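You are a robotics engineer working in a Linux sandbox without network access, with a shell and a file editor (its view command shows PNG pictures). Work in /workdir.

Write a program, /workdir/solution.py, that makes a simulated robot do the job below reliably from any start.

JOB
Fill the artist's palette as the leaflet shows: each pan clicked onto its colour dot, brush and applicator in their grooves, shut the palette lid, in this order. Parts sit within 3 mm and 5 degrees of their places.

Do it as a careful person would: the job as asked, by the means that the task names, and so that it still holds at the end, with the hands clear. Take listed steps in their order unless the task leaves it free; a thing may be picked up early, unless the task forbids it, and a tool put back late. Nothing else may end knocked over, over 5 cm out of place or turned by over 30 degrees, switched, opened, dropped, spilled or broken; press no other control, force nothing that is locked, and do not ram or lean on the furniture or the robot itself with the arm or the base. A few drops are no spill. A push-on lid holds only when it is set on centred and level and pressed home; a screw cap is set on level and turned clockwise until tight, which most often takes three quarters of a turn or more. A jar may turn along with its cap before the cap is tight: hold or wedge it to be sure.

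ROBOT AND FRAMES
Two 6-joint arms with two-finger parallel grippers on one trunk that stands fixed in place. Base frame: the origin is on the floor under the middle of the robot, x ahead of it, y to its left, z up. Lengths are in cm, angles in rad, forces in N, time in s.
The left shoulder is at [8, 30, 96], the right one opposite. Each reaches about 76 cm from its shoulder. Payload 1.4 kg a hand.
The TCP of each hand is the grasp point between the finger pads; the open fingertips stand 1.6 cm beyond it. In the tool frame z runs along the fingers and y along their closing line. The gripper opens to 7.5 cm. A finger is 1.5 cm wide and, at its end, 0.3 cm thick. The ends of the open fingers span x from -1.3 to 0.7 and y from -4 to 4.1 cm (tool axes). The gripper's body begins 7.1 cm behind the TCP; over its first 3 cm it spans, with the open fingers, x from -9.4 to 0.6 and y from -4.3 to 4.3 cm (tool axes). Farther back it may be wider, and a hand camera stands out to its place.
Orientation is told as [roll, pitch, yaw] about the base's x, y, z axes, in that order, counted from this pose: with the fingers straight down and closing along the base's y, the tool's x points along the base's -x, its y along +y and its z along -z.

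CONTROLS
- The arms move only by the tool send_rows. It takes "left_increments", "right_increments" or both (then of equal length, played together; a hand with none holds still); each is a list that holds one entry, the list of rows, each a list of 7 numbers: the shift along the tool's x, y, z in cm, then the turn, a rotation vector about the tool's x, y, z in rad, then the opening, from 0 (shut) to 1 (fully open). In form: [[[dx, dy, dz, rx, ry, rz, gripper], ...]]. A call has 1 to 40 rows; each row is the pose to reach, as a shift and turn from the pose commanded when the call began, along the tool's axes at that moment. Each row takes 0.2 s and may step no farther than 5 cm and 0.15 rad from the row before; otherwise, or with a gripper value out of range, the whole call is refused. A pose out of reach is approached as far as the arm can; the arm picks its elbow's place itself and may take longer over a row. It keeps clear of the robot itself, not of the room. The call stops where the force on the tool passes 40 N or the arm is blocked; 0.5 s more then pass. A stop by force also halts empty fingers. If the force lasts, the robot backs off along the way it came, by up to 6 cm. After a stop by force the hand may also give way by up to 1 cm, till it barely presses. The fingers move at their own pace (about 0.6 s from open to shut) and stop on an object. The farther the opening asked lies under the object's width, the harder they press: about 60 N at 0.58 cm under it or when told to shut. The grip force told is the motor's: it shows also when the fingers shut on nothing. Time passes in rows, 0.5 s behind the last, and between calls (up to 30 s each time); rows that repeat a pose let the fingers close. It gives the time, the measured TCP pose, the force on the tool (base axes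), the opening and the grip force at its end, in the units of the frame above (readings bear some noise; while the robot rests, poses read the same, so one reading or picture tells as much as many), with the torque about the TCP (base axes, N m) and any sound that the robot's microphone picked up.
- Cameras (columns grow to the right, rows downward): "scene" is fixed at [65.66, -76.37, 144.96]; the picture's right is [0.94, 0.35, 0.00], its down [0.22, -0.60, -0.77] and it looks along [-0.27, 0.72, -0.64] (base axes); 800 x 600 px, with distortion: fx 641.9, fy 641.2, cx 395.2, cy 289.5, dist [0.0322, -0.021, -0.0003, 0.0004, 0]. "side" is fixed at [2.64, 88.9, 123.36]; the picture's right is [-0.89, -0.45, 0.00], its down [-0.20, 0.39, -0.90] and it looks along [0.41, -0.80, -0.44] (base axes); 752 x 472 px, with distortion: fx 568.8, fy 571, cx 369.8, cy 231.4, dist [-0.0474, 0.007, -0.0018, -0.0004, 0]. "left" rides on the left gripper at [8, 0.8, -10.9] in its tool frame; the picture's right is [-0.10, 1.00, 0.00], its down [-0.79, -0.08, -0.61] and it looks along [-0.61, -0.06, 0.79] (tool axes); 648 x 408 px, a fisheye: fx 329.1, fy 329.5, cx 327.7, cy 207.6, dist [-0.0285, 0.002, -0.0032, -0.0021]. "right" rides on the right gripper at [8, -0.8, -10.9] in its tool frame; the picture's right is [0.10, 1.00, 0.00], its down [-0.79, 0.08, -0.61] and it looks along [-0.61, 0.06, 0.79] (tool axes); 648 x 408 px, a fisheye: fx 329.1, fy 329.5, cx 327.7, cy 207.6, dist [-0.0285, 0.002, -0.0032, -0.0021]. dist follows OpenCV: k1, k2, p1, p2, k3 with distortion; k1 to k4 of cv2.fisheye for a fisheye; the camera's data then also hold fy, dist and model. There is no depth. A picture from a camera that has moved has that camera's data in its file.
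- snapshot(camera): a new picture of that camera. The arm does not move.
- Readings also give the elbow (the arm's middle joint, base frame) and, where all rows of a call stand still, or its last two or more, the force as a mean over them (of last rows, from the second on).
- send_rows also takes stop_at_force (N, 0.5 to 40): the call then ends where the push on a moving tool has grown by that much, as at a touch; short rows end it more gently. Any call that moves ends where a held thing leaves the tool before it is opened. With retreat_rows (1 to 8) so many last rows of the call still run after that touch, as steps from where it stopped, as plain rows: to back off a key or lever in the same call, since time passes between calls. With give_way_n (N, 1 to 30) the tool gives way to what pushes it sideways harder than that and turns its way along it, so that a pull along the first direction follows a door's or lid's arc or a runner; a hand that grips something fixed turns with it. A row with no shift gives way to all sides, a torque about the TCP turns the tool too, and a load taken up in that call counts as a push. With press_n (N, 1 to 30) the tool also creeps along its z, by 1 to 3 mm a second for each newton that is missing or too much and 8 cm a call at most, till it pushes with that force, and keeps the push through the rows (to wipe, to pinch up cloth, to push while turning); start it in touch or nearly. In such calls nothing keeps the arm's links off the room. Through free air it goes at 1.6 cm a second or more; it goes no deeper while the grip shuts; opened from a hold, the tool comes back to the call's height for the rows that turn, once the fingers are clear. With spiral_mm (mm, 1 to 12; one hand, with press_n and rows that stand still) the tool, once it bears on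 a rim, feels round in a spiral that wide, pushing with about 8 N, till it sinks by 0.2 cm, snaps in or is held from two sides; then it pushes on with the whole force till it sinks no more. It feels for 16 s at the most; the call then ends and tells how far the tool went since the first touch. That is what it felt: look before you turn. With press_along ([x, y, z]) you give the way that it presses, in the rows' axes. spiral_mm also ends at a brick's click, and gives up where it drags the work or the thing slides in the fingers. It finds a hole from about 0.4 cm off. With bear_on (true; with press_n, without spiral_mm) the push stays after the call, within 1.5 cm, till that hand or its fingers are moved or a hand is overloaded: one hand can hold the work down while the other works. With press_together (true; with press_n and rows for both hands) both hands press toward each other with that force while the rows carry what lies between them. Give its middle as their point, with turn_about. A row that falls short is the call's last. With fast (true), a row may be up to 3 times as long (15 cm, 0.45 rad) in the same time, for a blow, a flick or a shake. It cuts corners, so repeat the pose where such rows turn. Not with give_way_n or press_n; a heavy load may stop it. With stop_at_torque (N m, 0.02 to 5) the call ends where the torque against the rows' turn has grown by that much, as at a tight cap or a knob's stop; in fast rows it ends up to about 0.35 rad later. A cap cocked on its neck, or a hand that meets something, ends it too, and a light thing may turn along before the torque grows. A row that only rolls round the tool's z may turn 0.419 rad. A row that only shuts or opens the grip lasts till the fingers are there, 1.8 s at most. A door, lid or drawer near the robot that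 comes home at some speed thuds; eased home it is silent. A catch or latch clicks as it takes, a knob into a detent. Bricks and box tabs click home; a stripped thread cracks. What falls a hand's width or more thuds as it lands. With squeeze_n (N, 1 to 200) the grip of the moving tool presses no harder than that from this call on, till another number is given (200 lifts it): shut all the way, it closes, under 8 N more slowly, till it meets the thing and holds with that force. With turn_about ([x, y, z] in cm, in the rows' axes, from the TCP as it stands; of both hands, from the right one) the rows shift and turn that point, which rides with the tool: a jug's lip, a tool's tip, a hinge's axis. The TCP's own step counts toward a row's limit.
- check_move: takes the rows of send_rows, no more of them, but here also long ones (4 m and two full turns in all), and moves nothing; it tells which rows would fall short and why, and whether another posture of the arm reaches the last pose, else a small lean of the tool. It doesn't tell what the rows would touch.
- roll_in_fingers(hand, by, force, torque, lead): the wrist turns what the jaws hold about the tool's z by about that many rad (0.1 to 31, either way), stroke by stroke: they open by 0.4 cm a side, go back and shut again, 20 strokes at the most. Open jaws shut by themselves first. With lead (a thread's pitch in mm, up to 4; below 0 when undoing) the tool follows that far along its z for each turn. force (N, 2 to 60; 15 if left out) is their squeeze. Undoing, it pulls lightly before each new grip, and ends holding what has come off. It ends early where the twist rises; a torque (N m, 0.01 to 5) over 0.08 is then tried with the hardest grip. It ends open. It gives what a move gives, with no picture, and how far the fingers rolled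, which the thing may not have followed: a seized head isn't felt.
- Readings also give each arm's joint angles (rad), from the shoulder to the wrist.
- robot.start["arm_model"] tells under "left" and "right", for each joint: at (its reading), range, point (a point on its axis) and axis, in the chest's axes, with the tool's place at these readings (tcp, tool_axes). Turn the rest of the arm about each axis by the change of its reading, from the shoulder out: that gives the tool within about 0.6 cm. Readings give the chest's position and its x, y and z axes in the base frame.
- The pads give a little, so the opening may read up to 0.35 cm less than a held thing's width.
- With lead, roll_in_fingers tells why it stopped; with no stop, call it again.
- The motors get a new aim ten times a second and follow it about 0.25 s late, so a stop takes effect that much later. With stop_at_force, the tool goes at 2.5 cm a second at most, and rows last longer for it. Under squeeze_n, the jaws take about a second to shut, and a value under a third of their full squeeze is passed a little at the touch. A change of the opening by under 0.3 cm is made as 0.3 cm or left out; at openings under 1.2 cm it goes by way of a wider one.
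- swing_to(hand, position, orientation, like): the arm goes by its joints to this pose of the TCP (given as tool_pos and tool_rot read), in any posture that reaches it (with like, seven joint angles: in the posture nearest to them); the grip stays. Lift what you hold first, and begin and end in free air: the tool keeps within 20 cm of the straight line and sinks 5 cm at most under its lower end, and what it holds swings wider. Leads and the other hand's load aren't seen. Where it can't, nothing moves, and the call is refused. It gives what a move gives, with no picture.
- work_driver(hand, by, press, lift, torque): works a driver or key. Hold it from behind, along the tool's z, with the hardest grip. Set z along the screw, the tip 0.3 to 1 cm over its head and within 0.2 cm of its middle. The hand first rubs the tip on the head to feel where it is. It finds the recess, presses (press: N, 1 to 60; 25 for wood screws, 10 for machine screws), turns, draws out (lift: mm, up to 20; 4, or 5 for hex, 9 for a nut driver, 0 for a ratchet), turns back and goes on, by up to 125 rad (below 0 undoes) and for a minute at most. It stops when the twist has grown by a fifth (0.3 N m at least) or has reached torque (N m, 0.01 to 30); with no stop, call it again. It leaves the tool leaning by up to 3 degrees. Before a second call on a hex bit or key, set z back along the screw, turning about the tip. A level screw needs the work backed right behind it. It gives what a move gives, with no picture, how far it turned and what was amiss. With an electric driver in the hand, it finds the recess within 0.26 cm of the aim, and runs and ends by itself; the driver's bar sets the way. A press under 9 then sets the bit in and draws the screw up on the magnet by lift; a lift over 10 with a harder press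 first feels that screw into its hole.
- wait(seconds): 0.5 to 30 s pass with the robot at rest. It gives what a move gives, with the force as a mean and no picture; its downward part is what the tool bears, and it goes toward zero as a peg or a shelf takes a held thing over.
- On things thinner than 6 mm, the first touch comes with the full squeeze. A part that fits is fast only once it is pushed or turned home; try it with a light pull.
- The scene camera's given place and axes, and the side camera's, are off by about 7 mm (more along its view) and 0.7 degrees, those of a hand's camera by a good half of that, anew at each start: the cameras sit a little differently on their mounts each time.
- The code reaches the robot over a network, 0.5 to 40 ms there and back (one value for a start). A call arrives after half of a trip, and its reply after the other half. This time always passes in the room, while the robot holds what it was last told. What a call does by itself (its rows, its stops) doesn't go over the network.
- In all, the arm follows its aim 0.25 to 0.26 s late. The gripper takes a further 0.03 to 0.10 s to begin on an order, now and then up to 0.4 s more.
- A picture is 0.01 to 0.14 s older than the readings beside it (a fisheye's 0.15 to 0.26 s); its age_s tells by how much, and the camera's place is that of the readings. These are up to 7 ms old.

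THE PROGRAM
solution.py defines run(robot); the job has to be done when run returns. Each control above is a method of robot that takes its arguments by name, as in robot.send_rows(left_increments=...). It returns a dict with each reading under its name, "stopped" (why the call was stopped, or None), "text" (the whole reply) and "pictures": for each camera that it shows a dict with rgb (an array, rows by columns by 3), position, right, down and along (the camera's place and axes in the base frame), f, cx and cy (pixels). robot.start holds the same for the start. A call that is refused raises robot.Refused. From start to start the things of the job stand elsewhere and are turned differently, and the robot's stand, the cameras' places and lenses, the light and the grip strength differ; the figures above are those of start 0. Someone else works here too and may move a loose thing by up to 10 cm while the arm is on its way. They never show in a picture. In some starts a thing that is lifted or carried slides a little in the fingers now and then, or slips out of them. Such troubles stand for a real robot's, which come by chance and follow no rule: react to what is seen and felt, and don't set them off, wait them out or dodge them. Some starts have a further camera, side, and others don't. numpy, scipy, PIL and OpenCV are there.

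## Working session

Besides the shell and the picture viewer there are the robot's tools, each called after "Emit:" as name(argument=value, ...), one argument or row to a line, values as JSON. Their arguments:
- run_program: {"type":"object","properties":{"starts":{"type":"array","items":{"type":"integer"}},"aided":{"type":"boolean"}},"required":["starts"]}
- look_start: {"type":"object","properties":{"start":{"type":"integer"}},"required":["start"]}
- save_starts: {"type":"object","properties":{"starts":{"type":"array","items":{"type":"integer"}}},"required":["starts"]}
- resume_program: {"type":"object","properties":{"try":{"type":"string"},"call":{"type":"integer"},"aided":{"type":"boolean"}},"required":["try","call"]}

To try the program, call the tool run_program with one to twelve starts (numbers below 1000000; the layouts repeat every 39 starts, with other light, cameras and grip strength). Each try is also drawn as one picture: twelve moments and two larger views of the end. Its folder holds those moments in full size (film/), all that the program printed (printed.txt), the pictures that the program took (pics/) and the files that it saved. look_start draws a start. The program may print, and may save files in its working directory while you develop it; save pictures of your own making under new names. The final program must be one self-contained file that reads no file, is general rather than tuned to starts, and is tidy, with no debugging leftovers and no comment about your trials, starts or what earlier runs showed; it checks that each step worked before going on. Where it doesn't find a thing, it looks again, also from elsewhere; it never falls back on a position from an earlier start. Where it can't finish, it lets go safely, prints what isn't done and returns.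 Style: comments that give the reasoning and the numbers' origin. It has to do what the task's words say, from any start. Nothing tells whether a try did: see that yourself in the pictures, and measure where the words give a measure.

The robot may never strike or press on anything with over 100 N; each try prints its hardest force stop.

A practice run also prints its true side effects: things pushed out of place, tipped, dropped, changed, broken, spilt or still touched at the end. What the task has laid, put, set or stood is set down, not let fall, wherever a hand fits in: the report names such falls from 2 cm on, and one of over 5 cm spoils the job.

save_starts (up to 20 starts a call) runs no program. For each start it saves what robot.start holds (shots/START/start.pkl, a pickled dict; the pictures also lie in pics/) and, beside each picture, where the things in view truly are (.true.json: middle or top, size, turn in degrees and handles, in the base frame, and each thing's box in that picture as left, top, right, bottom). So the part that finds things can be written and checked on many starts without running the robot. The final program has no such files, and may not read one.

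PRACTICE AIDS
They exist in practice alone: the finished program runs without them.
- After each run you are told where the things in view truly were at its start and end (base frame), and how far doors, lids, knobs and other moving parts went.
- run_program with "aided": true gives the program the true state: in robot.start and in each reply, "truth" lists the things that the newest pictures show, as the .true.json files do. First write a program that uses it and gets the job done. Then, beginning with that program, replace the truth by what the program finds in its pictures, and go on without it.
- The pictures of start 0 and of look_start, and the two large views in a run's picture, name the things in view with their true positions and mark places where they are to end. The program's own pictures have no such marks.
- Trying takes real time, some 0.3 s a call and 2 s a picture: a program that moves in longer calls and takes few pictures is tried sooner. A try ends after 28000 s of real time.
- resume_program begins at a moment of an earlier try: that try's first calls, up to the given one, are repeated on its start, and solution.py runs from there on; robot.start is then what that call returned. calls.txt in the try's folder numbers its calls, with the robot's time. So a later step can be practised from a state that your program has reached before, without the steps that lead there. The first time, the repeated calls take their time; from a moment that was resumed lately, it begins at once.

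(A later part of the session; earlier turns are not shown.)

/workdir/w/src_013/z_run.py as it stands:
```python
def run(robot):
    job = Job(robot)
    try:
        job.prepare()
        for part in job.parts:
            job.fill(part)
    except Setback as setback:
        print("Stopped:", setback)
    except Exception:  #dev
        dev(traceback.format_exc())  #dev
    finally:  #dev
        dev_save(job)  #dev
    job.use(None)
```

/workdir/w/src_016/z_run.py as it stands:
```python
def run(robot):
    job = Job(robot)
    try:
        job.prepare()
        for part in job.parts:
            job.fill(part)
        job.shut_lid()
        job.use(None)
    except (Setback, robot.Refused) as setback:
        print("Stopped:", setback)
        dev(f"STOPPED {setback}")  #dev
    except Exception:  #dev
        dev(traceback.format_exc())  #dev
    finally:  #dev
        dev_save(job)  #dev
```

```bash
cd /workdir && sed -n 300,600p w/src/f_job.py; cat w/src/z_run.py
```

```text
    def advance(self, part):
        """Do the next thing that brings a part nearer to its well."""
        if part.place is None:
            self.search([part], [], self.lost_at)
        if part.place is None:
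            raise Setback("it is nowhere to be seen")
        for room, push in self.approaches():
            plan = room.rake(part, *push) if push else room.next_leg(part)
            if plan and (room.lid, room.helper) != (self.room.lid, self.room.helper):
                return self.arrange_lid(room)
            if plan:
                return self.rake(part, *plan) if push else self.carry(part, *plan)
        raise Setback("it lies out of reach")

    def approaches(self):
        """Ways to get at a part, the surest first: the lid's state, and for a push its margin and if part way will do.

        A part may lie behind the lid or too far out. A grip is surer than a push,
        and the less the lid has to be moved for either, the better.
        """
        now = self.room
        yield now.opened(), None
        rooms = [now] + [now.with_lid(lid) for lid in LID_STAYS if lid < now.lid - 0.1]
        yield from product(rooms, [None])
        yield from product(rooms, [(0.6, False)])
        if not now.helper:
            strokes = [(arm, now.with_lid(LID_START).lid_stroke([arm], LID_LOW)) for arm in self.arms]
            rooms = [now.with_lid(stroke[1], arm, stroke[2]) for arm, stroke in strokes if stroke] + rooms
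        for push in (None, (0.6, False), (0.4, True), (0.1, True)):
            yield from product(rooms, [push])

    def recover(self):
        """After a setback, set down what is still held, right where the hand is, and lift the hand clear."""
        arm, troubled, self.troubled = self.working, self.troubled, False
        if not troubled or arm is None:
            return
        self.lost_at = arm.pose = arm.actual()
        if len(arm.load) and arm.gap > 0.5:
            corners = arm.pose[:3] + (arm.load - TIP) @ pose_axes(arm.pose).T
            floor = 0 if within(FIXTURE, corners).any() else TABLE_Z
            arm.move(line(arm.pose, raised(arm.pose, min(0, floor - corners[:, 2].min())), 0.4))
        self.release(arm, min(FULL_OPENING, arm.gap + 1))
        if not arm.in_step:
            self.use(None)
            arm.swing(*self.parking(arm))

    def rake(self, part, arm, poses):
        """Push a part along the table. A close look comes first, lest the finger land on its rim."""
        dev(f"{part.name}: {arm.side} rakes {poses[0]} by {(poses[-1] - poses[0])[:2]} lid {np.degrees(self.room.lid):.0f}")  #dev
        before = part.place
        self.search([part], [], before)
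        if part.place is None or np.linalg.norm((part.place - before)[:2]) > 0.4:
            return
        self.use(arm)
        arm.opening = 0
        arm.settle(poses[0], self.room.way(arm, raised(poses[0], 1.5)), rise=1.5, tolerance=0.2)
        dev_shot(arm)  #dev
        back = poses[-1] + 0.6 * (poses[0] - poses[1])
        part.place = part.place + np.r_[poses[-1, :3] - poses[1, :3], 0]
        arm.move([*line(poses[0], poses[-1], 0.3), poses[-1], poses[-1]])
        dev(f"  raked, tip off {(arm.actual() - arm.pose)[:3]}")  #dev
        dev_shot(arm)  #dev
        arm.move([back, *line(back, raised(back, 1.5), 0.5)])
        expected = part.place  #dev
        self.search([part], [], part.place)
        dev(f"  part off {None if part.place is None else part.place - expected}")  #dev

    def carry(self, part, arm, pick, drop, home):
        """Take a part with the pose pick and set it down with the pose drop, on the table or at home."""
        kind, planned, turn = part.kind, part.place, pick[3] - part.place[3]
        width, skew = float(grip_width(kind, turn)), 0 if kind.body.round else wrap(turn, np.pi / 2)
        dev(f"{part.name}: {arm.side} {pick[:2].round()} tilt {np.degrees(pick[4]):.0f} skew {skew:.2f} to {'home' if home else drop[:2]} t={arm.clock:.0f}")  #dev
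        self.use(arm)
        arm.opening = open_for(width, skew)
        above = raised(pick, TRAVEL_Z - pick[2])
        arm.settle(raised(above, -0.6), self.room.way(arm, above), rise=0.6)
        if self.spot(arm, part) > 1.0:
            return
        pick = carried(pick, planned, part.place)
        if self.room.clearance(arm, raised(pick, np.array([0, 1.2])), arm.opening, part).min() < -0.35:
            return                      # something now lies where a finger was to go
        arm.settle(pick, rise=1.6, tolerance=0.15, lever=2)
        arm.grip(0)
        self.check_grip(arm, width, skew)
        # The pads centre the part and square it to their faces; along them it stays where it lay.
        miss = (arm.actual() - pick)[:3] @ rot(2, pick[3]) * [1, 0, 1]
        dev(f"  gripped gap {arm.gap} miss {miss}", 2)  #dev
        dev_shot(arm)  #dev
        held, part.place = part.place + [0, 0, 0, skew], None
        arm.load = (put(kind.body.outline(1.5)[0], held) - pick[:3]) @ pose_axes(pick) + TIP
        laid, drop = carried(held, pick, drop), drop + np.r_[rot(2, drop[3]) @ miss, 0, 0, 0]
        arm.move(line(pick, raised(pick, TRAVEL_Z + 0.4 - pick[2]), 0.8))
        way = self.room.way(arm, raised(drop, TRAVEL_Z - drop[2]))
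        if home:
            return self.insert(arm, part, drop, way, width)
        arm.settle(raised(drop, 0.4), way, rise=TRAVEL_Z - drop[2] - 0.4)
        self.check_grip(arm, width, skew)
        arm.move(line(arm.pose, raised(drop, -0.4 if within(FIXTURE, held) else -0.15), 0.2))
        self.release(arm, open_for(width, skew))
        part.place = np.r_[laid[:2], TABLE_Z, laid[3]]

    def check_grip(self, arm, width, skew=0.0):
        # The pads give by up to 0.35 cm.
        if not width - 0.45 < arm.gap < width + 0.25 + 2 * abs(skew):
            raise Setback(f"the fingers are {arm.gap:.1f} cm apart, not {width:.1f}")

    def release(self, arm, opening):
        arm.grip(opening)
        arm.load = np.zeros((0, 3))
        arm.move(line(arm.pose, raised(arm.pose, max(0.5, TRAVEL_Z + 0.5 - arm.pose[2])), 0.6))

    def insert(self, arm, part, seat, way, width):
        """Line a held part up with its well in pictures that show both, then lower it in."""
        kind, lift = part.kind, WELL_DEPTH + HOVER
        pose = raised(seat, lift)
        # The part's middle and yaw, from the fingertips and in the hand's level axes.
        held = np.r_[(part.home[:3] - seat[:3]) @ rot(2, seat[3]), part.home[3] - seat[3]]
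        arm.settle(pose, way, rise=TRAVEL_Z - pose[2], tolerance=0.3)
        for attempt in range(5):
            self.check_grip(arm, width)
            now = arm.actual()
            expected = np.r_[now[:3] + rot(2, now[3]) @ held[:3], now[3] + held[3]]
            view = arm.look()
            if kind.pan:
                place, share = fit_part(view, part, expected, (0.3, 0.3, 0.06, 0.01), (10, 6, 3, 2, 2))
            else:
                place, share = slide_stick(view, part, expected, 2.0)
            if share < (0.3 if kind.pan else BAND_CONTRAST):
                place = expected
            held = np.r_[(place[:3] - now[:3]) @ rot(2, now[3]), place[3] - now[3]]
            view.hide(np.concatenate([put(kind.body.outline(0.8)[0], place, z) for z in (0, kind.height)]))
            # Where a picture fails, the calibration alone is good to about a millimetre.
            fixed = self.sight_palette(view)[0] or view
            turn = fixed.axes @ view.axes.T
            seen = np.r_[fixed.position + turn @ (place[:3] - view.position), place[3] + turn_vector(turn)[2]]
            error = (part.home + [0, 0, lift, 0] - seen) * [1, 1, 1, kind.lever > 0]
            dev(f"  align {attempt} err {error * [1, 1, 1, 57.3]} share {share:.2f} inhand {np.r_[(place - expected)[:3] @ rot(2, now[3]), 57.3 * (place - expected)[3]]} model {seen - place} {dev_truth(part, seen)}", 1 + (share > 0.4 and np.linalg.norm(place - expected) < 0.3))  #dev
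            dev_held(arm, part, expected, place, seen)  #dev
            # The rims lead in by half a millimetre more than the wells' own room.
            if np.linalg.norm(error * [1, 1, 0, kind.lever]) < 0.06 + 0.015 * attempt:
                break
            pose = carried(now, place, place + error)
            arm.settle(pose, tolerance=0.05, lever=kind.lever)
        drop = lift - error[2]
        arm.heard = []
        arm.move([*line(arm.pose, raised(arm.pose, -drop - 0.1), 0.2), raised(arm.pose, -drop - 0.1)])
        dev(f"  lowered by {(arm.actual() - now)[:3]} of {drop:.2f} heard {arm.heard[-1]} F {arm.force}", 2)  #dev
        self.release(arm, width + 0.9)
        part.place = part.home + [0, 0, 0.1 * kind.pan, 0]      # a pan stands on its catch till it is pressed
        self.press_home(arm, part, seat)

    def press_home(self, arm, part, seat):
        """See that a part lies in its well, then press it down with the shut fingertips."""
        kind = part.kind
        view = arm.look()
        rims = View(view.picture, view.position, view.axes, view.hidden.copy())
        rims.hide(np.concatenate([put(kind.body.outline(0.8, 0.3)[0], part.home, z) for z in (0.5, kind.height + 0.3)]))
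        fixed = self.sight_palette(rims)[0] or view
        fixed.hidden = view.hidden
        part.place, share = fit_part(fixed, part, part.place, (0.3, 0.3, 0.02, 0.03), (8, 5, 3, 2))
        error = (part.place - part.home) * [1, 1, 0, kind.lever]
        dev(f"  released after {DEV['held'][-1]['k'] - [h['k'] for h in DEV['held'] if h['name'] == part.name][0] + 1}: err {error} share {share:.2f} {dev_truth(part, part.place)}", 1 + (np.linalg.norm(error) < 0.15 and share > 0.5))  #dev
        part.place[2] = ON_PALETTE_Z
        if np.linalg.norm(error) > 0.3:
            raise Setback(f"it lies {np.linalg.norm(error):.1f} cm off its well")
        if not kind.pan and slide_stick(fixed, part, part.home, 0.6)[1] < BAND_CONTRAST:
            part.place = None
            raise Setback("it does not show in its groove")
        arm.opening = 0
        top = raised(seat, kind.height - TIP_HEIGHT)
        arm.settle(raised(top, 0.4), rise=1.2)
        arm.move(line(arm.pose, raised(top, -0.05), 0.2))
        # Most pans snap at 16 N, but the joints' friction may take half of a push.
        for force in (16, 23, 30, 36) if kind.pan else (8,):
            arm.push(force)
            # A part that sits on its rim holds the fingertips 3 to 5 mm higher.
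            proud = arm.actual()[2] - top[2]
            dev(f"  push {force} heard {''.join(arm.heard)} proud {proud:.2f}", 1 + (force <= 16 and abs(proud) < 0.1))  #dev
            part.done = "snap" in "".join(arm.heard) if kind.pan else proud < 0.17
            if part.done or (proud > 0.3 and force > 20):
                break
        if part.done:
            part.place = part.home
        arm.move(line(arm.pose, raised(arm.pose, TRAVEL_Z + 0.5 - arm.pose[2]), 0.8))
        if not part.done:
            raise Setback(f"it has not gone home, and stands {proud:.1f} cm proud")

    # ---- the lid

    def lead_lid(self, goal, arms):
        """Lead the lid toward an angle with one stroke. Gives the arm, still at the lid, and its poses."""
        stroke = self.room.lid_stroke(arms, goal)
        if stroke is None:
            raise Setback("no hand reaches the lid")
        arm, reached, poses = stroke
        dev(f"lid {np.degrees(self.room.lid):.0f} to {np.degrees(reached):.0f}: {arm.side} {poses[0]}")  #dev
        self.use(arm)
        arm.opening = CAGE
        arm.move(self.room.way(arm, backed_off(poses[0], 5)))
        arm.move([*line(arm.pose, poses[0], 0.8), poses[0], *poses, *[poses[-1]] * 3])
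        self.room.lid = reached
        dev_shot(arm)  #dev
        return arm, poses

    def leave_lid(self, arm):
        """Draw the fingers off the lid's edge, and see where it has got to."""
        arm.move(line(arm.pose, backed_off(arm.pose, 5), 0.3))
        self.see_lid(arm)

    def see_lid(self, arm):
        """Find the lid's angle; if the clasp does not show, look where it should be and where it may have fallen."""
        views = [arm.look(), *self.fixed_views()]
        for angle in (self.room.lid, self.room.lid, 0, LID_OPEN, np.pi / 2, None):
            seen = locate_lid(views)
            if seen is not None:
                self.room.lid = LID_OPEN if seen > LID_OPEN - 0.1 else max(seen, 0)
                return
            if angle is not None:
                poses, sharp = self.lookouts(arm, on_lid(CLASP + np.outer([-3, 0, 3], [0, 1, 0]), angle), 3)
                views += filter(None, [self.look_from(arm, poses[sharp.min(1).argmax()], 2)])
        raise Setback("no camera shows the lid's clasp")

    def swing_lid(self, goal):
        """Stand the lid at an angle that the hinge holds, or lay it back on its stop."""
        for _ in range(5):
            if self.room.lid < LID_STAYS[-1] / 2:
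                raise Setback("the lid has fallen shut")
            if abs(goal - self.room.lid) < 0.1 or min(goal, self.room.lid) > LID_WIDE:
                return
            # The lid trails the middle between the fingers by 1 to 7 degrees.
            self.leave_lid(self.lead_lid(goal - 0.06 * (goal < self.room.lid), self.arms)[0])
        raise Setback("the lid does not follow the fingers")

    def arrange_lid(self, room):
        """Take the lid toward the state that it has in that room."""
        if self.room.helper:
            self.lift_lid()
        elif room.helper:
            self.swing_lid(LID_START)
            self.room.helper, self.room.stroke = self.lead_lid(LID_LOW, [room.helper])
            self.working = None
        else:
            self.swing_lid(room.lid)

    def lift_lid(self):
        """If a hand bears the lid, let it go back up the way it came."""
        arm, stroke = self.room.helper, self.room.stroke
        if arm:
            self.use(arm)
            self.room.lid, self.room.helper = LID_START, None
            arm.move([*stroke[::-1], *[stroke[0]] * 3])
            self.leave_lid(arm)

    def shut_lid(self):
        """Lower the lid on a finger, and draw that out when it is all but down."""
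        def lower():
            if self.room.lid > LID_STAYS[-1] / 2:
                self.swing_lid(min(self.room.lid, LID_STAYS[-1]))
                self.leave_lid(self.lead_lid(0.05, self.arms)[0])
            else:
                self.see_lid(self.working or self.arms[0])

        for _ in range(4):
            self.shut = self.attempt("lid", lower) and self.room.lid < 0.07
            if self.shut:
                return
        raise Setback("the lid is not seen to be shut")

    # ---- the whole

    def work(self):
        self.prepare()
        self.fill_palette()
        self.shut_lid()

    def withdraw(self):
        """Leave the lid standing by itself and the hands parked."""
        if self.room:
            self.lift_lid()
            self.use(None)
def run(robot):
    job = Job(robot)
    job.attempt("stopped", job.work)
    for _ in range(3):
        if job.attempt("withdrawing", job.withdraw):
            break
    left = [f"the {part.name} is not in its place" for part in job.parts if not part.done]
    left += ["the lid is not shut"] * (not job.shut)
    print("Not done: " + "; ".join(left) if left else "The palette is filled and shut.")
```

```bash
cd /workdir && cat w/src/c_detect.py
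```

```text
# ----------------------------------------------------------- recognising parts

def colour_cast(view):
    """A camera's colour cast, from the white between the palette's wells."""
    pixels = view.project(np.array([(x, y, 0) for x in (-6.3, -2.1, 2.1) for y in (-2.1, -6.3, -10.5, -15.0)]))
    colours = view.colours(pixels)[view.shows(pixels)]
    colours = colours[colours.max(1) < 250] if (colours.max(1) < 250).any() else colours    # glare clips
    cast = np.median(colours, 0) / WHITE if len(colours) else np.ones(3)
    return cast / cast.mean()


def tones(ratios):
    """Log brightness, red over green and green over blue: shade changes only the first."""
    logs = np.log(np.maximum(ratios, 0) + 0.08)
    return np.stack([logs.mean(-1), logs[..., 0] - logs[..., 1], logs[..., 1] - logs[..., 2]], -1)


def hand_shade(view, points):
    """By how much (log) the hand, 14 cm ahead of its camera, may darken a face more than its ground."""
    return 0.05 + 0.9 * np.exp(-np.linalg.norm(points - view.position - 14 * view.axes[:, 2], axis=-1) / 4.5)


def mismatch(tone, part, shade, brightness_spread=0.08):
    """How many standard deviations a tone lies from a part's own.

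    Glare and the lid's pane wash a colour out by a third or so, but keep its hue.
    """
    own = tones(part.colour)
    strength = np.linalg.norm(own[1:])
    kept = np.clip(1 + (tone - own)[..., 1:] @ own[1:] / (strength ** 2 + 0.01), 0.6, 1.15)
    hue = np.linalg.norm(tone[..., 1:] - kept[..., None] * own[1:], axis=-1) / (0.025 + 0.04 * strength)
    brighter = tone[..., 0] - own[0]
    brightness = (brighter - np.clip(brighter, -shade, part.kind.gloss)) / brightness_spread
    return np.sqrt(hue ** 2 + ((1 - kept) / 0.2) ** 2 + brightness ** 2)


def sharpness(view, points):
    """Pixels per cm on the table at these points, in the foreshortened direction."""
    rays = view.position - points
    return view.picture["f"] * rays[..., 2] / np.sum(rays * rays, -1)


def slide_stick(view, part, place, reach):
    """A stick's place after sliding it along its length onto its band, and the band's contrast.

    The stick's own ends would be mixed up with those of its groove.
    """
    start, end, change = part.kind.band
    shifts = np.arange(-reach, reach, 0.02)
    score = 0
    for edge, inward in ((start, 1), (end, -1)):
        for depth in (-0.3, -0.2, -0.1, -0.05, 0.05, 0.1, 0.2, 0.3):
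            points = np.array([[(edge + inward * depth + shift, y, -0.1) for shift in shifts] for y in (-0.2, 0, 0.2)])
            colours = view.colours(view.project(put(points, place, part.kind.height))).mean(0)
            score = score + np.sign(depth) * colours @ change / 8
    return np.r_[put(np.array([shifts[score.argmax()], 0, 0]), place), place[3]], score.max()


def fit_part(view, part, place, spread, reaches):
    """Refine a part's place on its face's edge; spread is for its x, y, z and yaw.

    Gives the place and the share of the unhidden outline that was found on it.
    """
    points, normals = face_outline(part, place, view.position)
    if not part.kind.pan:
        points, normals = points[normals[:, 0] == 0], normals[normals[:, 0] == 0]
    shown = view.shows(view.project(put(points, place)))
    if shown.sum() < 8:
        return place, 0.0
    contrasts = np.tile(face_contrast(part), (shown.sum(), 1))
    x, _, _, good = fit_edges(view, lambda x: (view, put(points[shown], place + x)),
                              lambda x: (normals[shown] @ rot(2, place[3] + x[3]).T, contrasts),
                              np.array(spread), reaches)
    place = place + x
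    if not part.kind.pan:
        place, _ = slide_stick(view, part, place, 2.0)
    return place, good.mean()


def face_share(view, part, place):
    """How much of a face's edge shows, and how much of that has its colour just inside but not outside."""
    points, normals = face_outline(part, place, view.position)
    inside, outside = (view.project(put(points + d * normals, place)) for d in (-0.35, 0.35))
    shown = view.shows(inside) & view.shows(outside)
    if shown.sum() < 8:
        return 0.0, 0.0
    inside, outside = (tones(view.colours(p)[shown] / 150) for p in (inside, outside))
    # A stick's top and sides are lit differently, so brightness says less there.
    weights = [0.6 if part.kind.pan else 0.3, 1, 1]
    inside, outside = (np.linalg.norm((t - np.median(inside, 0)) * weights, axis=1) for t in (inside, outside))
    return shown.mean(), np.mean((inside < 0.6 * np.median(outside)) & (outside > 0.45 * np.median(outside)))


def face_tone(view, part, place):
    """The tone of a part's face against the ground round it, and how far that ground is from grey."""
    face = part.kind.face
    inner = np.concatenate([face.outline(0.4, grow)[0] for grow in (0.1 - 0.45 * face.width, -0.25 * face.width)])
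    ring = put(part.kind.body.outline(0.5, 1.4)[0], place)
    pixels = view.project(ring)
    shown = view.shows(pixels)
    if shown.sum() < 6:
        return np.zeros(3), np.inf
    ground = (view.colours(pixels) / np.where(within(PLATE, ring)[:, None], WHITE, 1))[shown]
    # The darker half of the ring holds the part's own side and shadow, wells and the nest.
    ground = np.median(ground[ground.sum(1) >= np.median(ground.sum(1))], 0)
    face = np.median(view.colours(view.project(put(inner, place, part.kind.height))), 0)
    return tones(face / ground), np.linalg.norm(tones(ground / ground.mean())[1:])


def has_ferrule(view, place):
    spots = np.array([(x, y, 0.8) for x in np.linspace(*BRUSH.band[:2], 6)[1:-1] for y in (-0.3, 0, 0.3)])
    red, green, blue = view.colours(view.project(put(spots, place))).T
    return np.mean((red + 5 > green) & (green > 1.25 * blue + 5)) > 0.3


@dataclass
class Sighting:
    kind: Kind
    place: np.ndarray
    tone: np.ndarray
    shade: float
    quality: float                      # about the pixels per cm that it was seen with


def confirm(view, part, place, look_alikes=(), expected=False):
    """Test a hunch about a part: its outline must be there, and its or a look-alike's colour inside.

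    Less will do where the part is expected, for the hand may hide and shade it there.
    """
    wide = max(2.0, 0.6 * view.picture["f"] / np.linalg.norm(view.position - place[:3]))    # 0.6 cm in pixels
    height = 0.15 if within(FIXTURE, place) else 0.03
    place, edges = fit_part(view, part, place, (0.5, 0.5, height, 0.2), (wide, wide, 3, 2, 2))
    shown, share = face_share(view, part, place)
    tone, tint = face_tone(view, part, place)
    shade = hand_shade(view, place[:3] + UP)
    dev_note(edges=edges, shown=shown, share=share, tone=tone, m=None if tone is None else min(mismatch(tone, p, shade) for p in [part, *look_alikes]), place=place)  #dev
    # A disc on a half hidden blusher's end comes to 0.9 of the share with 0.6 shown.
    least_shown, least_share = (0.4, 0.45) if expected else (0.72, 0.92 if part.kind.pan else 0.7)
    if shown < least_shown or share < least_share or edges < 0.35 or tint > (0.25 if expected else 0.1):
        return None
    if min(mismatch(tone, other, shade) for other in [part, *look_alikes]) > (4.5 if expected else 3.3):
        return None
    if part.kind is BRUSH and not has_ferrule(view, place):
        return None
    return Sighting(part.kind, place, tone, shade, sharpness(view, place[:3]) * shown * share / (1 + 4 * shade ** 2))


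def find_parts(view, parts, area=TABLE, on_palette=False):
    """Everything in a view that has the shape, and roughly the colour, of one of these parts."""
    step, floor = 0.2, ON_PALETTE_Z if on_palette else TABLE_Z
    points = grid(np.add(area, [-7, 7, -7, 7]), floor + 1.0, step)
    pixels = view.project(points)
    # Under 20 degrees or 2.5 pixels a cm a pan's face is too thin a sliver to tell.
    usable = view.shows(pixels) & (unit(view.position - points)[..., 2] > 0.33) & (sharpness(view, points) > 2.5)
    usable &= within(area, points) & within(TABLE, points) & (within(FIXTURE, points, 0.3) == on_palette)
    if usable.sum() < 200:
        return []
    image = cv2.GaussianBlur(view.colours(pixels), (0, 0), 0.8)
    grey = np.median(image[usable]) / (WHITE.mean() if on_palette else 1)
    tone, shade = tones(image / grey).astype(np.float32), 1.5 * hand_shade(view, points)
    features = tone * np.float32([0.5, 1, 1])
    found = []
    # Larger shapes first, since a disc also fits into a blusher's end.
    for kind in (BRUSH, BLUSHER, APPLICATOR, EYE_SHADOW):
        own = [part for part in parts if part.kind is kind]
        if not own:
            continue
        misses = np.array([mismatch(tone[::2, ::2], part, shade[::2, ::2], 0.2) for part in own])
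        cells = np.argwhere(usable[::2, ::2] & (misses.min(0) < 3.5)) * 2
        cells = cells[::1 + len(cells) // 6000]
        if not len(cells):
            continue
        face = Shape(kind.face.length, kind.face.width, kind.face.round)
        inner = np.concatenate([face.outline(0.7, -0.35)[0], np.zeros((1, 3))])
        outer = face.outline(0.7, 0.45 if kind.pan else 0.8)[0]
        yaws = np.zeros(1) if face.round else np.arange(0, np.pi, np.pi / (36 if kind is BRUSH else 18))
        scores = []
        for yaw in yaws:
            inside, outside = (sample(features, (cells[:, None] + (p @ rot(2, yaw).T)[:, :2] / step)[..., ::-1])
                               for p in (inner, outer))
            middle = inside.mean(1, keepdims=True)
            # Even inside, and different on most of the way round.
            scores.append(np.percentile(np.linalg.norm(outside - middle, axis=-1), 25, axis=1)
                          - 1.5 * np.linalg.norm(inside - middle, axis=-1).mean(1))
        scores, best_yaws = np.max(scores, 0), yaws[np.argmax(scores, 0)]
        centres = points[cells[:, 0], cells[:, 1]]
        for other in found:
            scores[distance_to(other.kind.body, other.place, centres) < 0.2] = 0
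        for _ in range(len(own) + 6):
            i = scores.argmax()
            if scores[i] < 0.02:
                break
            part = own[misses[:, cells[i, 0] // 2, cells[i, 1] // 2].argmin()]
            middle = np.array([*centres[i, :2], floor, best_yaws[i]])
            scores[distance_to(face, middle, centres) < 0.5] = 0
            for half_turn in (0, np.pi) if kind is BRUSH else (0,):
                place = middle + [0, 0, 0, half_turn]
                place[:3] = put(np.array([-kind.face.shift, 0, 0]), place)
                found += filter(None, [confirm(view, part, place, own)])

    def is_side(sighting):
        """Seen from low down, a pan's grey side looks like a dark pan in front of it."""
        ray = sighting.place[:3] + sighting.kind.height * UP - view.position
        lower = view.position + ray * (1 - 0.6 / ray[2])
        return any(distance_to(other.kind.body, other.place, lower) < 0.2 for other in found if other.kind.pan and other is not sighting)

    return [sighting for sighting in found if not is_side(sighting)]


def name_sightings(sightings, last_places):
    """Share sightings out among parts, by colour and by where each lay before. Gives {part: sighting}."""
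    kept, parts = [], list(last_places)
    for sighting in sorted(sightings, key=lambda s: (s.kind is not BLUSHER, -s.quality)):
        if all(distance_to(k.kind.body, k.place, sighting.place) > 0.3 for k in kept):
            kept.append(sighting)
    refused = 4.0 ** 2
    costs = np.full((len(parts), len(kept) + len(parts)), refused)
    for i, (part, before) in enumerate(last_places.items()):
        for j, sighting in enumerate(kept):
            stayed = before is not None and np.linalg.norm((sighting.place - before)[:2]) < 1.5
            match = mismatch(sighting.tone, part, sighting.shade) ** 2 + 8 / sighting.quality - 9 * stayed
            costs[i, j] = match if sighting.kind is part.kind else 1e3
    return {parts[i]: kept[j] for i, j in zip(*linear_sum_assignment(costs)) if costs[i, j] < refused}
```

```bash
cd /workdir && cat w/off.py w/sub.py w/q1.py w/devlib.py w/e3.py
```

```text
import sys,pickle,time,os,glob; os.chdir("/workdir"); sys.path.insert(0,"/workdir/w")
for f in sorted(glob.glob('w/src/[a-y]_*.py')): exec(compile(open(f).read(),f,'exec'))
from lidm import org; from mont import *
np.set_printoptions(linewidth=200,suppress=True,precision=2)
T=pickle.load(open('w/T.pkl','rb'))
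def tname(p): return {'brush':'palette brush','applicator':'shadow applicator'}.get(p.name,p.name.replace(' pan',' eye shadow pan').replace('blusher','blusher pan'))
def dev(*a): pass
dev_reply=dev_picture=dev_model=dev_parts=dev_held=dev_truth=dev
class FA:
    def __init__(s,side,o): s.side=side; s.model=Calibration(side,o); s.model.x[10]=np.radians(-1); s.load=np.zeros((0,3)); s.opening=4.2
def world(st):
    o=org(st); parts=[Part(*a) for a in LEAFLET]
    for p in parts:
        t=T[st].get(tname(p))
        if t: p.place=np.r_[np.array(t['centre'][:2])-o[:2],TABLE_Z,np.radians(t['yaw'])]
    arms=[FA(n,o) for n in BASES]; return o,parts,Room(o,parts,arms),arms
import re
LEAF={int(a):(float(x),float(y)) if float(s)>.4 else (15.,-2.) for a,s,x,y in re.findall(r'(\d+):\(([\d.]+) x([\d.]+) a\S+ y([-\d.]+)\)',open('w/leaf.txt').read())}
_w=world
def world(st):
    o,parts,room,arms=_w(st); room.leaflet=leaflet_box(*LEAF[st]); return o,parts,room,arms
def loadrun(r):
    D=pickle.load(open(glob.glob(f'runs/{r}*/dev.pkl')[0],'rb')); return D
def runview(D,k):
    L=D['log'][k]; a=Arm.__new__(Arm); a.side=L['side']; a.model=Calibration(a.side,BASES[a.side]-L['base']); a.model.x=L['x']; a.model.tips=1; a.q=L['q']; a.pose=L['pose']; a.cast=D['state']['arms'][a.side]['cast']
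    return a,a.view(dict(L['picture'],rgb=cv2.imdecode(L['picture']['rgb'],1)),L['q'],L['gap'])
def show(v,pts=(),k=2,box=None,mask=True):
    im=cv2.resize(v.rgb[...,::-1].clip(0,255).astype(np.uint8),None,fx=k,fy=k,interpolation=cv2.INTER_CUBIC)
    if mask: cv2.drawContours(im,cv2.findContours(cv2.resize(v.hidden,None,fx=k,fy=k),cv2.RETR_LIST,cv2.CHAIN_APPROX_NONE)[0],-1,(255,120,0),1)
    for P,c in zip(pts,((0,0,255),(0,255,0),(255,0,255))):
        for u in (v.project(P)+.5)*k-.5: cv2.circle(im,tuple(np.round(u*8).astype(int)),8,c,-1,cv2.LINE_AA,3)
    if box: im=im[int(box[1]*k):int(box[3]*k),int(box[0]*k):int(box[2]*k)]
    return im
def runs(*pats): return [os.path.basename(os.path.dirname(f)) for p in pats for f in sorted(glob.glob(f'runs/{p}*/dev.pkl'))]
def truthparts(D,k,r):
    """parts with true places at picture k (brown blusher from the job's own belief)"""
    L=D['log'][k]; parts=[Part(*a) for a in LEAFLET]; st=int(r.split('start')[1])%39; o=org(st)
    for i,p in enumerate(parts):
        t=(L.get('truth') or {}).get(tname(p))
        if t is None and tname(p) in T[st]: t=T[st][tname(p)]; t=(t['centre'],t['yaw'],0)
        if t: p.place=np.r_[np.array(t[0])-o-[0,0,p.kind.height/2],np.radians(t[1])]; p.tilt=t[2]; p.place[2]=TABLE_Z if p.place[2]<-1.2 else p.place[2]
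        else:
            later=[l['parts'][i][0] for l in D['log'][k:] if l.get('parts') and l['parts'][i][0] is not None]
            p.place=later[0] if later else D['state']['parts'][i][0]
        p.done=bool(L.get('parts') and L['parts'][i][1])
    return parts
NOTES=[]
def dev_note(**k): NOTES.append(k)
def pics(*pats,hover=None):
    for r in runs(*pats):
        D=loadrun(r)
        if len(D['log'])<20: continue
        nl=[k for k,L in enumerate(D['log']) if L['side']=='right'][0]
        for k,L in enumerate(D['log']):
            if L.get('load') or (hover is not None and bool(L.get('hover'))!=hover): continue
            if k<2*nl+3: L['x']=D['state']['arms'][L['side']]['x']
            yield r,D,k,L
BB=pickle.load(open('w/BB.pkl','rb')); BB[18]=np.array([11.,-28,TABLE_Z,1.2])
_w2=world
def world(st):
    o,parts,room,arms=_w2(st)
    if BB[st] is not None: parts[14].place=BB[st].copy(); parts[14].place[2]=TABLE_Z
    return o,parts,room,arms
def trueorigin(D):
    ps=[Part(*a) for a in LEAFLET]; d=[np.array(D['truth'][tname(p)]['centre'])-p.home[:3]-UP*p.kind.height/2 for p,(pl,done) in zip(ps,D['state']['parts']) if done and p.kind.pan and tname(p) in D['truth']]
    return np.median(d,0) if len(d)>2 else None
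def heldrecs(*pats):
    for r in runs(*pats):
        D=loadrun(r); o=trueorigin(D)
        if o is None: continue
        for h in D['held']:
            if not h['truth']: continue
            L=D['log'][h['k']]; parts=[Part(*a) for a in LEAFLET]
            for p,(pl,done) in zip(parts,L['parts']): p.place,p.done=pl,done
            p=[p for p in parts if p.name==h['name']][0]
            yield r,D,h,L,parts,p,np.r_[np.array(h['truth']['centre'])-o-UP*p.kind.height/2,np.radians(h['truth']['yaw'])]
def sub(f,*pairs):
    s=open('/workdir/w/src/'+f).read()
    for a,b in pairs:
        assert a in s,(f,a); s=s.replace(a,b)
    open('/workdir/w/src/'+f,'w').write(s)
def between(f,a,b,new):
    s=open('/workdir/w/src/'+f).read(); i=s.index(a); j=s.index(b,i+1) if b else len(s)
    open('/workdir/w/src/'+f,'w').write(s[:i]+new+s[j:])
from off import *
ims=[];lab=[]
for a in sys.argv[1:]:
    r,k=a.split(':'); D=loadrun(r); ims.append(runview(D,int(k))[1].rgb[...,::-1].clip(0,255).astype(np.uint8)); lab.append(a)
mont(ims,min(3,len(ims)),labels=lab)
import pickle, time, traceback
np.set_printoptions(linewidth=200, suppress=True, precision=2)
DEV = dict(log=[], truth={}, n=0, held=[], t0=time.time(), origin=None)
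DEVJOB = []
def dev(text, level=1):
    print(('~' if level > 1 else '') + text, file=open('dev.txt', 'a'))
def dev_reply(arm, reply):
    arm.clock = reply['clock']; arm.force = reply[arm.side + '_contact_force']
    if reply.get('heard') and 'snap' not in str(reply['heard']): dev(f"HEARD {reply['heard']} t={arm.clock}")
    if reply.get('stopped'): dev(f"STOP {reply['text'][:400]}")
def dev_picture(arm, picture):
    DEV['log'].append(dict(side=arm.side, q=arm.q, gap=arm.gap, x=arm.model.x.copy(), base=arm.model.base, pose=arm.pose, t=arm.clock, load=len(arm.load),
                           parts=[(None if p.place is None else p.place.copy(), p.done) for p in DEVJOB[0].parts] if DEVJOB else None,
                           truth={k: (t['centre'], t['yaw'], t.get('tilt')) for k, t in DEV['truth'].items()},
                           picture=dict(picture, rgb=cv2.imencode('.png', picture['rgb'])[1])))
    dev(f"  picture {len(DEV['log']) - 1} t={arm.clock:.0f} real={time.time() - DEV['t0']:.0f}", 2)
class DevRobot:
    def __init__(s, r): s.r = r; s.Refused = r.Refused; s.start = r.start; s.note(r.start)
    def note(s, rep):
        for t in rep.get('truth') or []: DEV['truth'][t['name']] = t
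        return rep
    def __getattr__(s, k): return lambda **kw: s.note(getattr(s.r, k)(**kw))
def dev_name(p): return {'brush': 'palette brush', 'applicator': 'shadow applicator'}.get(p.name, p.name.replace(' pan', ' eye shadow pan').replace('blusher', 'blusher pan'))
def dev_truth(part, place):
    t = DEV['truth'].get(dev_name(part))
    if t is None or DEV['origin'] is None: return ''
    e = place[:3] + DEV['origin'] + part.kind.height / 2 * UP - t['centre']
    a = '' if part.kind.body.round else f" a{np.degrees(wrap(place[3] - np.radians(t['yaw']), np.pi)):.1f}"
    return f"[vs truth {e}{a} tilt {t.get('tilt')}]"
def dev_model(arm):
    m = arm.model; x = m.x
    DEV['origin'] = np.r_[np.round(((BASES[arm.side] - m.base)[:2] - [3.25, 4.75]) / 5) * 5 + [3.25, 4.75], 75.4]
    q, p, a, w = (np.array(v) for v in zip(*m.fixes)); pc, ac = m.camera(q); e = p - pc; r = turn_vector(a @ ac.transpose(0, 2, 1))
    tip = e + np.cross(r, m.tool(q)[0] - pc)
    dev(f"model {arm.side} off {np.degrees(x[:6])} base {m.stand()[0] + DEV['origin'] - BASES[arm.side]} lean {np.degrees(x[9:11])} mount {x[11:14]} {np.degrees(x[14:17])} sag {np.degrees(x[17:] + m.USUAL_SAG)}\n   resid tip {tip.std(0)} rot {np.degrees(r.std(0))} tips {(View(m.tips[0], *m.mount()).project(fingertips(7.5)) - m.tips[1]).ravel()}")
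def dev_parts(job):
    dev('parts: ' + '; '.join(f"{p.name} {None if p.place is None else p.place[:2].round(1)}" for p in job.parts if not p.done), 2)
    dev('parts off: ' + '; '.join(f"{p.name} {dev_truth(p, p.place)}" for p in job.parts if not p.done and p.place is not None and dev_name(p) in DEV['truth']
        and np.linalg.norm(p.place[:2] + DEV['origin'][:2] - DEV['truth'][dev_name(p)]['centre'][:2]) > .35))
def dev_held(arm, part, expected, place, seen):
    DEV['held'].append(dict(k=len(DEV['log']) - 1, name=part.name, expected=expected, place=place, seen=seen, cast=arm.cast, truth=DEV['truth'].get(dev_name(part))))
def dev_state(job):
    return dict(parts=[(p.place, p.done) for p in job.parts], leaflet=job.room and job.room.leaflet, lid=job.room and job.room.lid,
                arms={a.side: dict(cast=a.cast, x=a.model and a.model.x, base=a.model and a.model.base, fixes=a.model and a.model.fixes) for a in job.arms})
def dev_save(job):
    dev(f"END t={max(a.clock for a in job.arms):.0f} real={time.time() - DEV['t0']:.0f} done {sum(p.done for p in job.parts)} pictures {len(DEV['log'])}")
    pickle.dump(dict(DEV, state=dev_state(job)), open('dev.pkl', 'wb'))
_init = Job.__init__
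def _newinit(self, robot): _init(self, robot); DEVJOB[:] = [self]
Job.__init__ = _newinit
def dev_true_place(part):
    t = DEV['truth'].get(dev_name(part))
    return None if t is None else np.r_[np.array(t['centre'][:2]) - DEV['origin'][:2], TABLE_Z, np.radians(t['yaw'])]
def dev_note(**k): pass
def dev_shot(arm):
    if DEV.get('shots'): arm.robot.snapshot(camera='scene'); arm.look()
DEV['shots']=True
```

```bash
cd /workdir && grep -v '^~' runs/017_start114/dev.txt | grep -v '^  cal\|^model\|^   resid\|^parts off: $\|^search' | cut -c1-170 | sed -n 1,140p
```

```text
palette score 0.69
origin [53.65 11.4  75.4 ]
  share 0.16, searching
  share 0.25, searching
leaflet [ 0.66 14.   -1.29]
cream pan: left [-17.  -1.] tilt -12 skew 0.00 to home t=206
  push 16 heard snap proud 0.11
beige pan: right [ 17. -33.] tilt 42 skew 0.00 to home t=198
  align 0 err [0.   0.05 0.1  0.  ] share 0.40 inhand [-0.04 -0.01 -0.02  0.  ] model [ 0.05 -0.01  0.06  0.  ] [vs truth [-0.25 -0.2   0.05] tilt 0]
  released after 1: err [-0.01  0.08  0.    0.  ] share 0.20 [vs truth [-0.36 -0.17 -0.25] tilt 19]
  push 16 heard  proud 0.61
STOP clock: 311.1
left_tool_pos: [21.71, 46.52, 99.48]
left_tool_rot: [0.028, 0.0, 0.852]
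left_contact_force: [-0.7, 0.9, 0.3]
left_torque: [-0.03, 0.02, -0.04]
left_opening: 0.0
left_finger_force: 17.3
left_joint angles: [-0.799, 0.002, 0.0, 1.766, 1.375, 1.599, 0.052]
left_elbow: [7.4, 31.49, 122.4]
right_tool_pos: [57.31, 4.86, 77.04]
right_tool_rot: [0.005, -0.709, 0.503]
right_contact_force: [-4.4
SETBACK beige pan: the right arm did not get there: stopped in row 10 (right hand): the arm was blocked (hand on something outside); the commanded pose is now the measure
beige pan: left [ 4. -4.] tilt 21 skew 0.00 to [-18.76  -0.14] t=264
SETBACK beige pan: the fingers are 0.0 cm apart, not 2.6
SETBACK beige pan: the left arm did not get there: row 1 (row 1: the arm is stretched; short by 0.3 cm and 0.0 rad)
beige pan: left [ 5. -4.] tilt 24 skew 0.00 to [-18.86 -15.24] t=361
beige pan: left [-19. -15.] tilt 21 skew 0.00 to home t=395
  push 16 heard snap proud 0.19
orange pan: left [-13.  20.] tilt 27 skew 0.00 to home t=471
  released after 4: err [ 0.07 -0.03  0.    0.  ] share 0.50 [vs truth [-0.08 -0.18 -0.05] tilt 0]
  push 16 heard snap proud 0.24
brown pan: right [-20. -30.] tilt 27 skew 0.00 to home t=321
  align 0 err [0.25 0.18 0.04 0.  ] share 0.23 inhand [0. 0. 0. 0.] model [-0.23 -0.19 -0.   -0.  ] [vs truth [-0.3  -0.23  0.01] tilt 0]
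  align 1 err [-0.1  -0.19 -0.1   0.  ] share 0.07 inhand [0. 0. 0. 0.] model [-0.14 -0.18  0.03 -0.  ] [vs truth [-0.15 -0.16  0.05] tilt 0]
  align 2 err [-0.16 -0.14 -0.3   0.  ] share 0.10 inhand [0. 0. 0. 0.] model [-0.17 -0.22  0.05 -0.  ] [vs truth [-0.19 -0.21  0.05] tilt 0]
  align 3 err [0.03 0.09 0.14 0.  ] share 0.27 inhand [0. 0. 0. 0.] model [-0.12 -0.18  0.04 -0.  ] [vs truth [-0.18 -0.14  0.01] tilt 0]
  released after 4: err [-0.12 -0.07  0.    0.  ] share 0.40 [vs truth [-0.27 -0.22 -0.05] tilt 0]
pink pan: right [ -8. -53.] tilt 0 skew 0.00 to [-19. -15.] t=636
pink pan: left [-19. -15.] tilt 9 skew 0.00 to home t=557
red pan: left [ 8. 15.] tilt 18 skew 0.00 to home t=718
  push 16 heard snap proud 0.24
lid 130 to 70: right [ 17.7  -19.98  11.64   1.05   1.34   0.16]
  clasp 72.2 score 0.78
purple pan: right rakes [ 13.68 -18.52  -0.7    0.76   0.94   1.1 ] by [-0.3  -2.99] lid 72
  raked, tip off [ 0.03  0.65 -0.15]
  part off [ 0.52 -2.04  0.    0.  ]
lid 72 to 130: right [  3.59 -20.12  13.39   1.05   1.54   0.1 ]
  clasp 128.5 score 0.38
purple pan: right [ 13. -25.] tilt 45 skew 0.00 to [-18.89  15.18] t=848
purple pan: left [-19.  15.] tilt -6 skew 0.00 to home t=777
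black pan: left [-3. 14.] tilt 24 skew 0.00 to home t=959
  push 16 heard snap proud 0.32
yellow pan: right [ -2. -34.] tilt 27 skew 0.00 to home t=885
  share 0.07, searching
  released after 4: err [ 0.53  0.67  0.   -0.  ] share 0.70 [vs truth [ 0.38  0.52 -0.04] tilt 0]
SETBACK yellow pan: it lies 0.8 cm off its well
yellow pan: left [-4.  1.] tilt 6 skew 0.00 to [-18.97 -15.1 ] t=1072
  spot moved [-0.41 -0.59 -0.21  0.  ] [vs truth [-0.03 -0.07 -0.11] tilt 0]
yellow pan: left [-19. -15.] tilt 0 skew 0.00 to home t=1170
  push 16 heard snap proud 0.19
green pan: left [-16.   9.] tilt 3 skew 0.00 to home t=1216
  released after 4: err [ 0.12 -0.14  0.    0.  ] share 0.43 [vs truth [-0.13 -0.29 -0.25] tilt 11]
teal pan: right [-17. -24.] tilt -3 skew 0.00 to home t=1144
  push 16 heard snap proud 0.28
blue pan: right [-17.  -8.] tilt 3 skew 0.00 to home t=1398
  push 16 heard snap proud 0.26
pink blusher: right [ -9. -35.] tilt 0 skew -0.00 to [-19. -10.] t=1479
pink blusher: right [-19. -10.] tilt 24 skew 0.00 to home t=1504
  push 16 heard snap proud 0.12
orange blusher: right [  1. -40.] tilt 3 skew 0.00 to home t=1556
  push 16 heard snap proud 0.19
brown blusher: right [  9. -48.] tilt 24 skew -0.00 to [-18.81 -10.19] t=1649
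brown blusher: right [-19. -10.] tilt 3 skew 0.00 to home t=1676
  share 0.26, searching
  released after 5: err [ 0.12 -0.02  0.   -0.01] share 0.45 [vs truth [-12.43  29.03   1.05] a-6.2 tilt 0]
  push 16 heard  proud 0.51
  push 23 heard  proud 0.52
SETBACK brown blusher: it has not gone home, and stands 0.5 cm proud
brown blusher: right [ -4. -19.] tilt 3 skew 0.00 to [-19.    -9.95] t=1781
brown blusher: right [-19. -10.] tilt 3 skew 0.00 to home t=1807
  share 0.10, searching
  released after 12: err [0.18 0.03 0.   0.  ] share 0.59 [vs truth [-12.37  29.08   1.05] a-6.0 tilt 0]
  push 16 heard  proud 0.62
  push 23 heard  proud 0.56
SETBACK brown blusher: it has not gone home, and stands 0.6 cm proud
brown blusher: right [ -4. -18.] tilt 15 skew 0.00 to [-19.   -14.75] t=1859
brown blusher: right [-19. -15.] tilt 3 skew 0.00 to home t=1885
  spot moved [-0.11 -0.5  -0.01 -0.01] [vs truth [-27.46  32.05   0.04] a83.4 tilt 0]
  push 16 heard  proud 0.49
  push 23 heard  proud 0.46
SETBACK brown blusher: it has not gone home, and stands 0.5 cm proud
brown blusher: right [ -4. -18.] tilt 3 skew 0.00 to [-18.95 -10.  ] t=1980
  spot moved [ 0.04  0.36 -0.48 -0.  ] [vs truth [-12.62  29.39   0.72] a-6.2 tilt 0]
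brown blusher: right [-19. -10.] tilt -3 skew 0.00 to home t=2013
  share 0.61, searching
  share 0.59, searching
  share 0.60, searching
  released after 30: err [0.03 0.02 0.   0.03] share 0.36 [vs truth [-12.52  29.07   1.05] a-5.3 tilt 0]
brush: left [ 5. 37.] tilt 36 skew -0.00 to [-2.76 20.  ] t=1300
brush: left [-3. 20.] tilt -3 skew -0.00 to home t=2115
  released after 3: err [-0.05 -0.    0.    0.01] share 0.50 [vs truth [-0.09 -0.15  0.  ] a0.1 tilt 0]
  push 8 heard  proud 0.20
SETBACK brush: it has not gone home, and stands 0.2 cm proud
brush: left [-8. -5.] tilt 12 skew 0.00 to [-19.8  15. ] t=2156
  spot moved [0.25 1.04 0.58 0.  ] [vs truth [0.16 0.79 0.83] a0.4 tilt 0]
brush: left [-8. -3.] tilt 12 skew 0.00 to [-19.8  15. ] t=2166
  spot moved [ 0.06  0.6   0.41 -0.01] [vs truth [0.22 1.39 1.24] a-0.0 tilt 0]
SETBACK brush: the fingers are 0.0 cm apart, not 1.2
brush: left [-8. -3.] tilt 12 skew 0.00 to [-19.8  15. ] t=2177
SETBACK brush: the fingers are 0.0 cm apart, not 1.2
brush: left [-8. -2.] tilt -9 skew -0.00 to [-20.16  15.  ] t=2187
  spot moved [-0.06 -0.48  0.31 -0.  ] [vs truth [0.18 1.15 1.65] a-0.0 tilt 0]
SETBACK brush: the fingers are 0.0 cm apart, not 1.2
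brush: left [-8. -3.] tilt -18 skew 0.00 to [-14.91  24.09] t=2199
brush: left [-8. -3.] tilt 0 skew 0.00 to [-5. 20.] t=2206
  spot moved [ 0.14  0.46 -0.19 -0.  ] [vs truth [0.24 1.43 1.67] a0.0 tilt 0]
SETBACK brush: the fingers are 0.0 cm apart, not 1.2
brush: left [-8. -3.] tilt 12 skew 0.00 to [-14.8  20. ] t=2222
SETBACK brush: the fingers are 0.0 cm apart, not 1.2
SETBACK stopped: the palette is not full
END t=2244 real=1407 done 15 pictures 192
```

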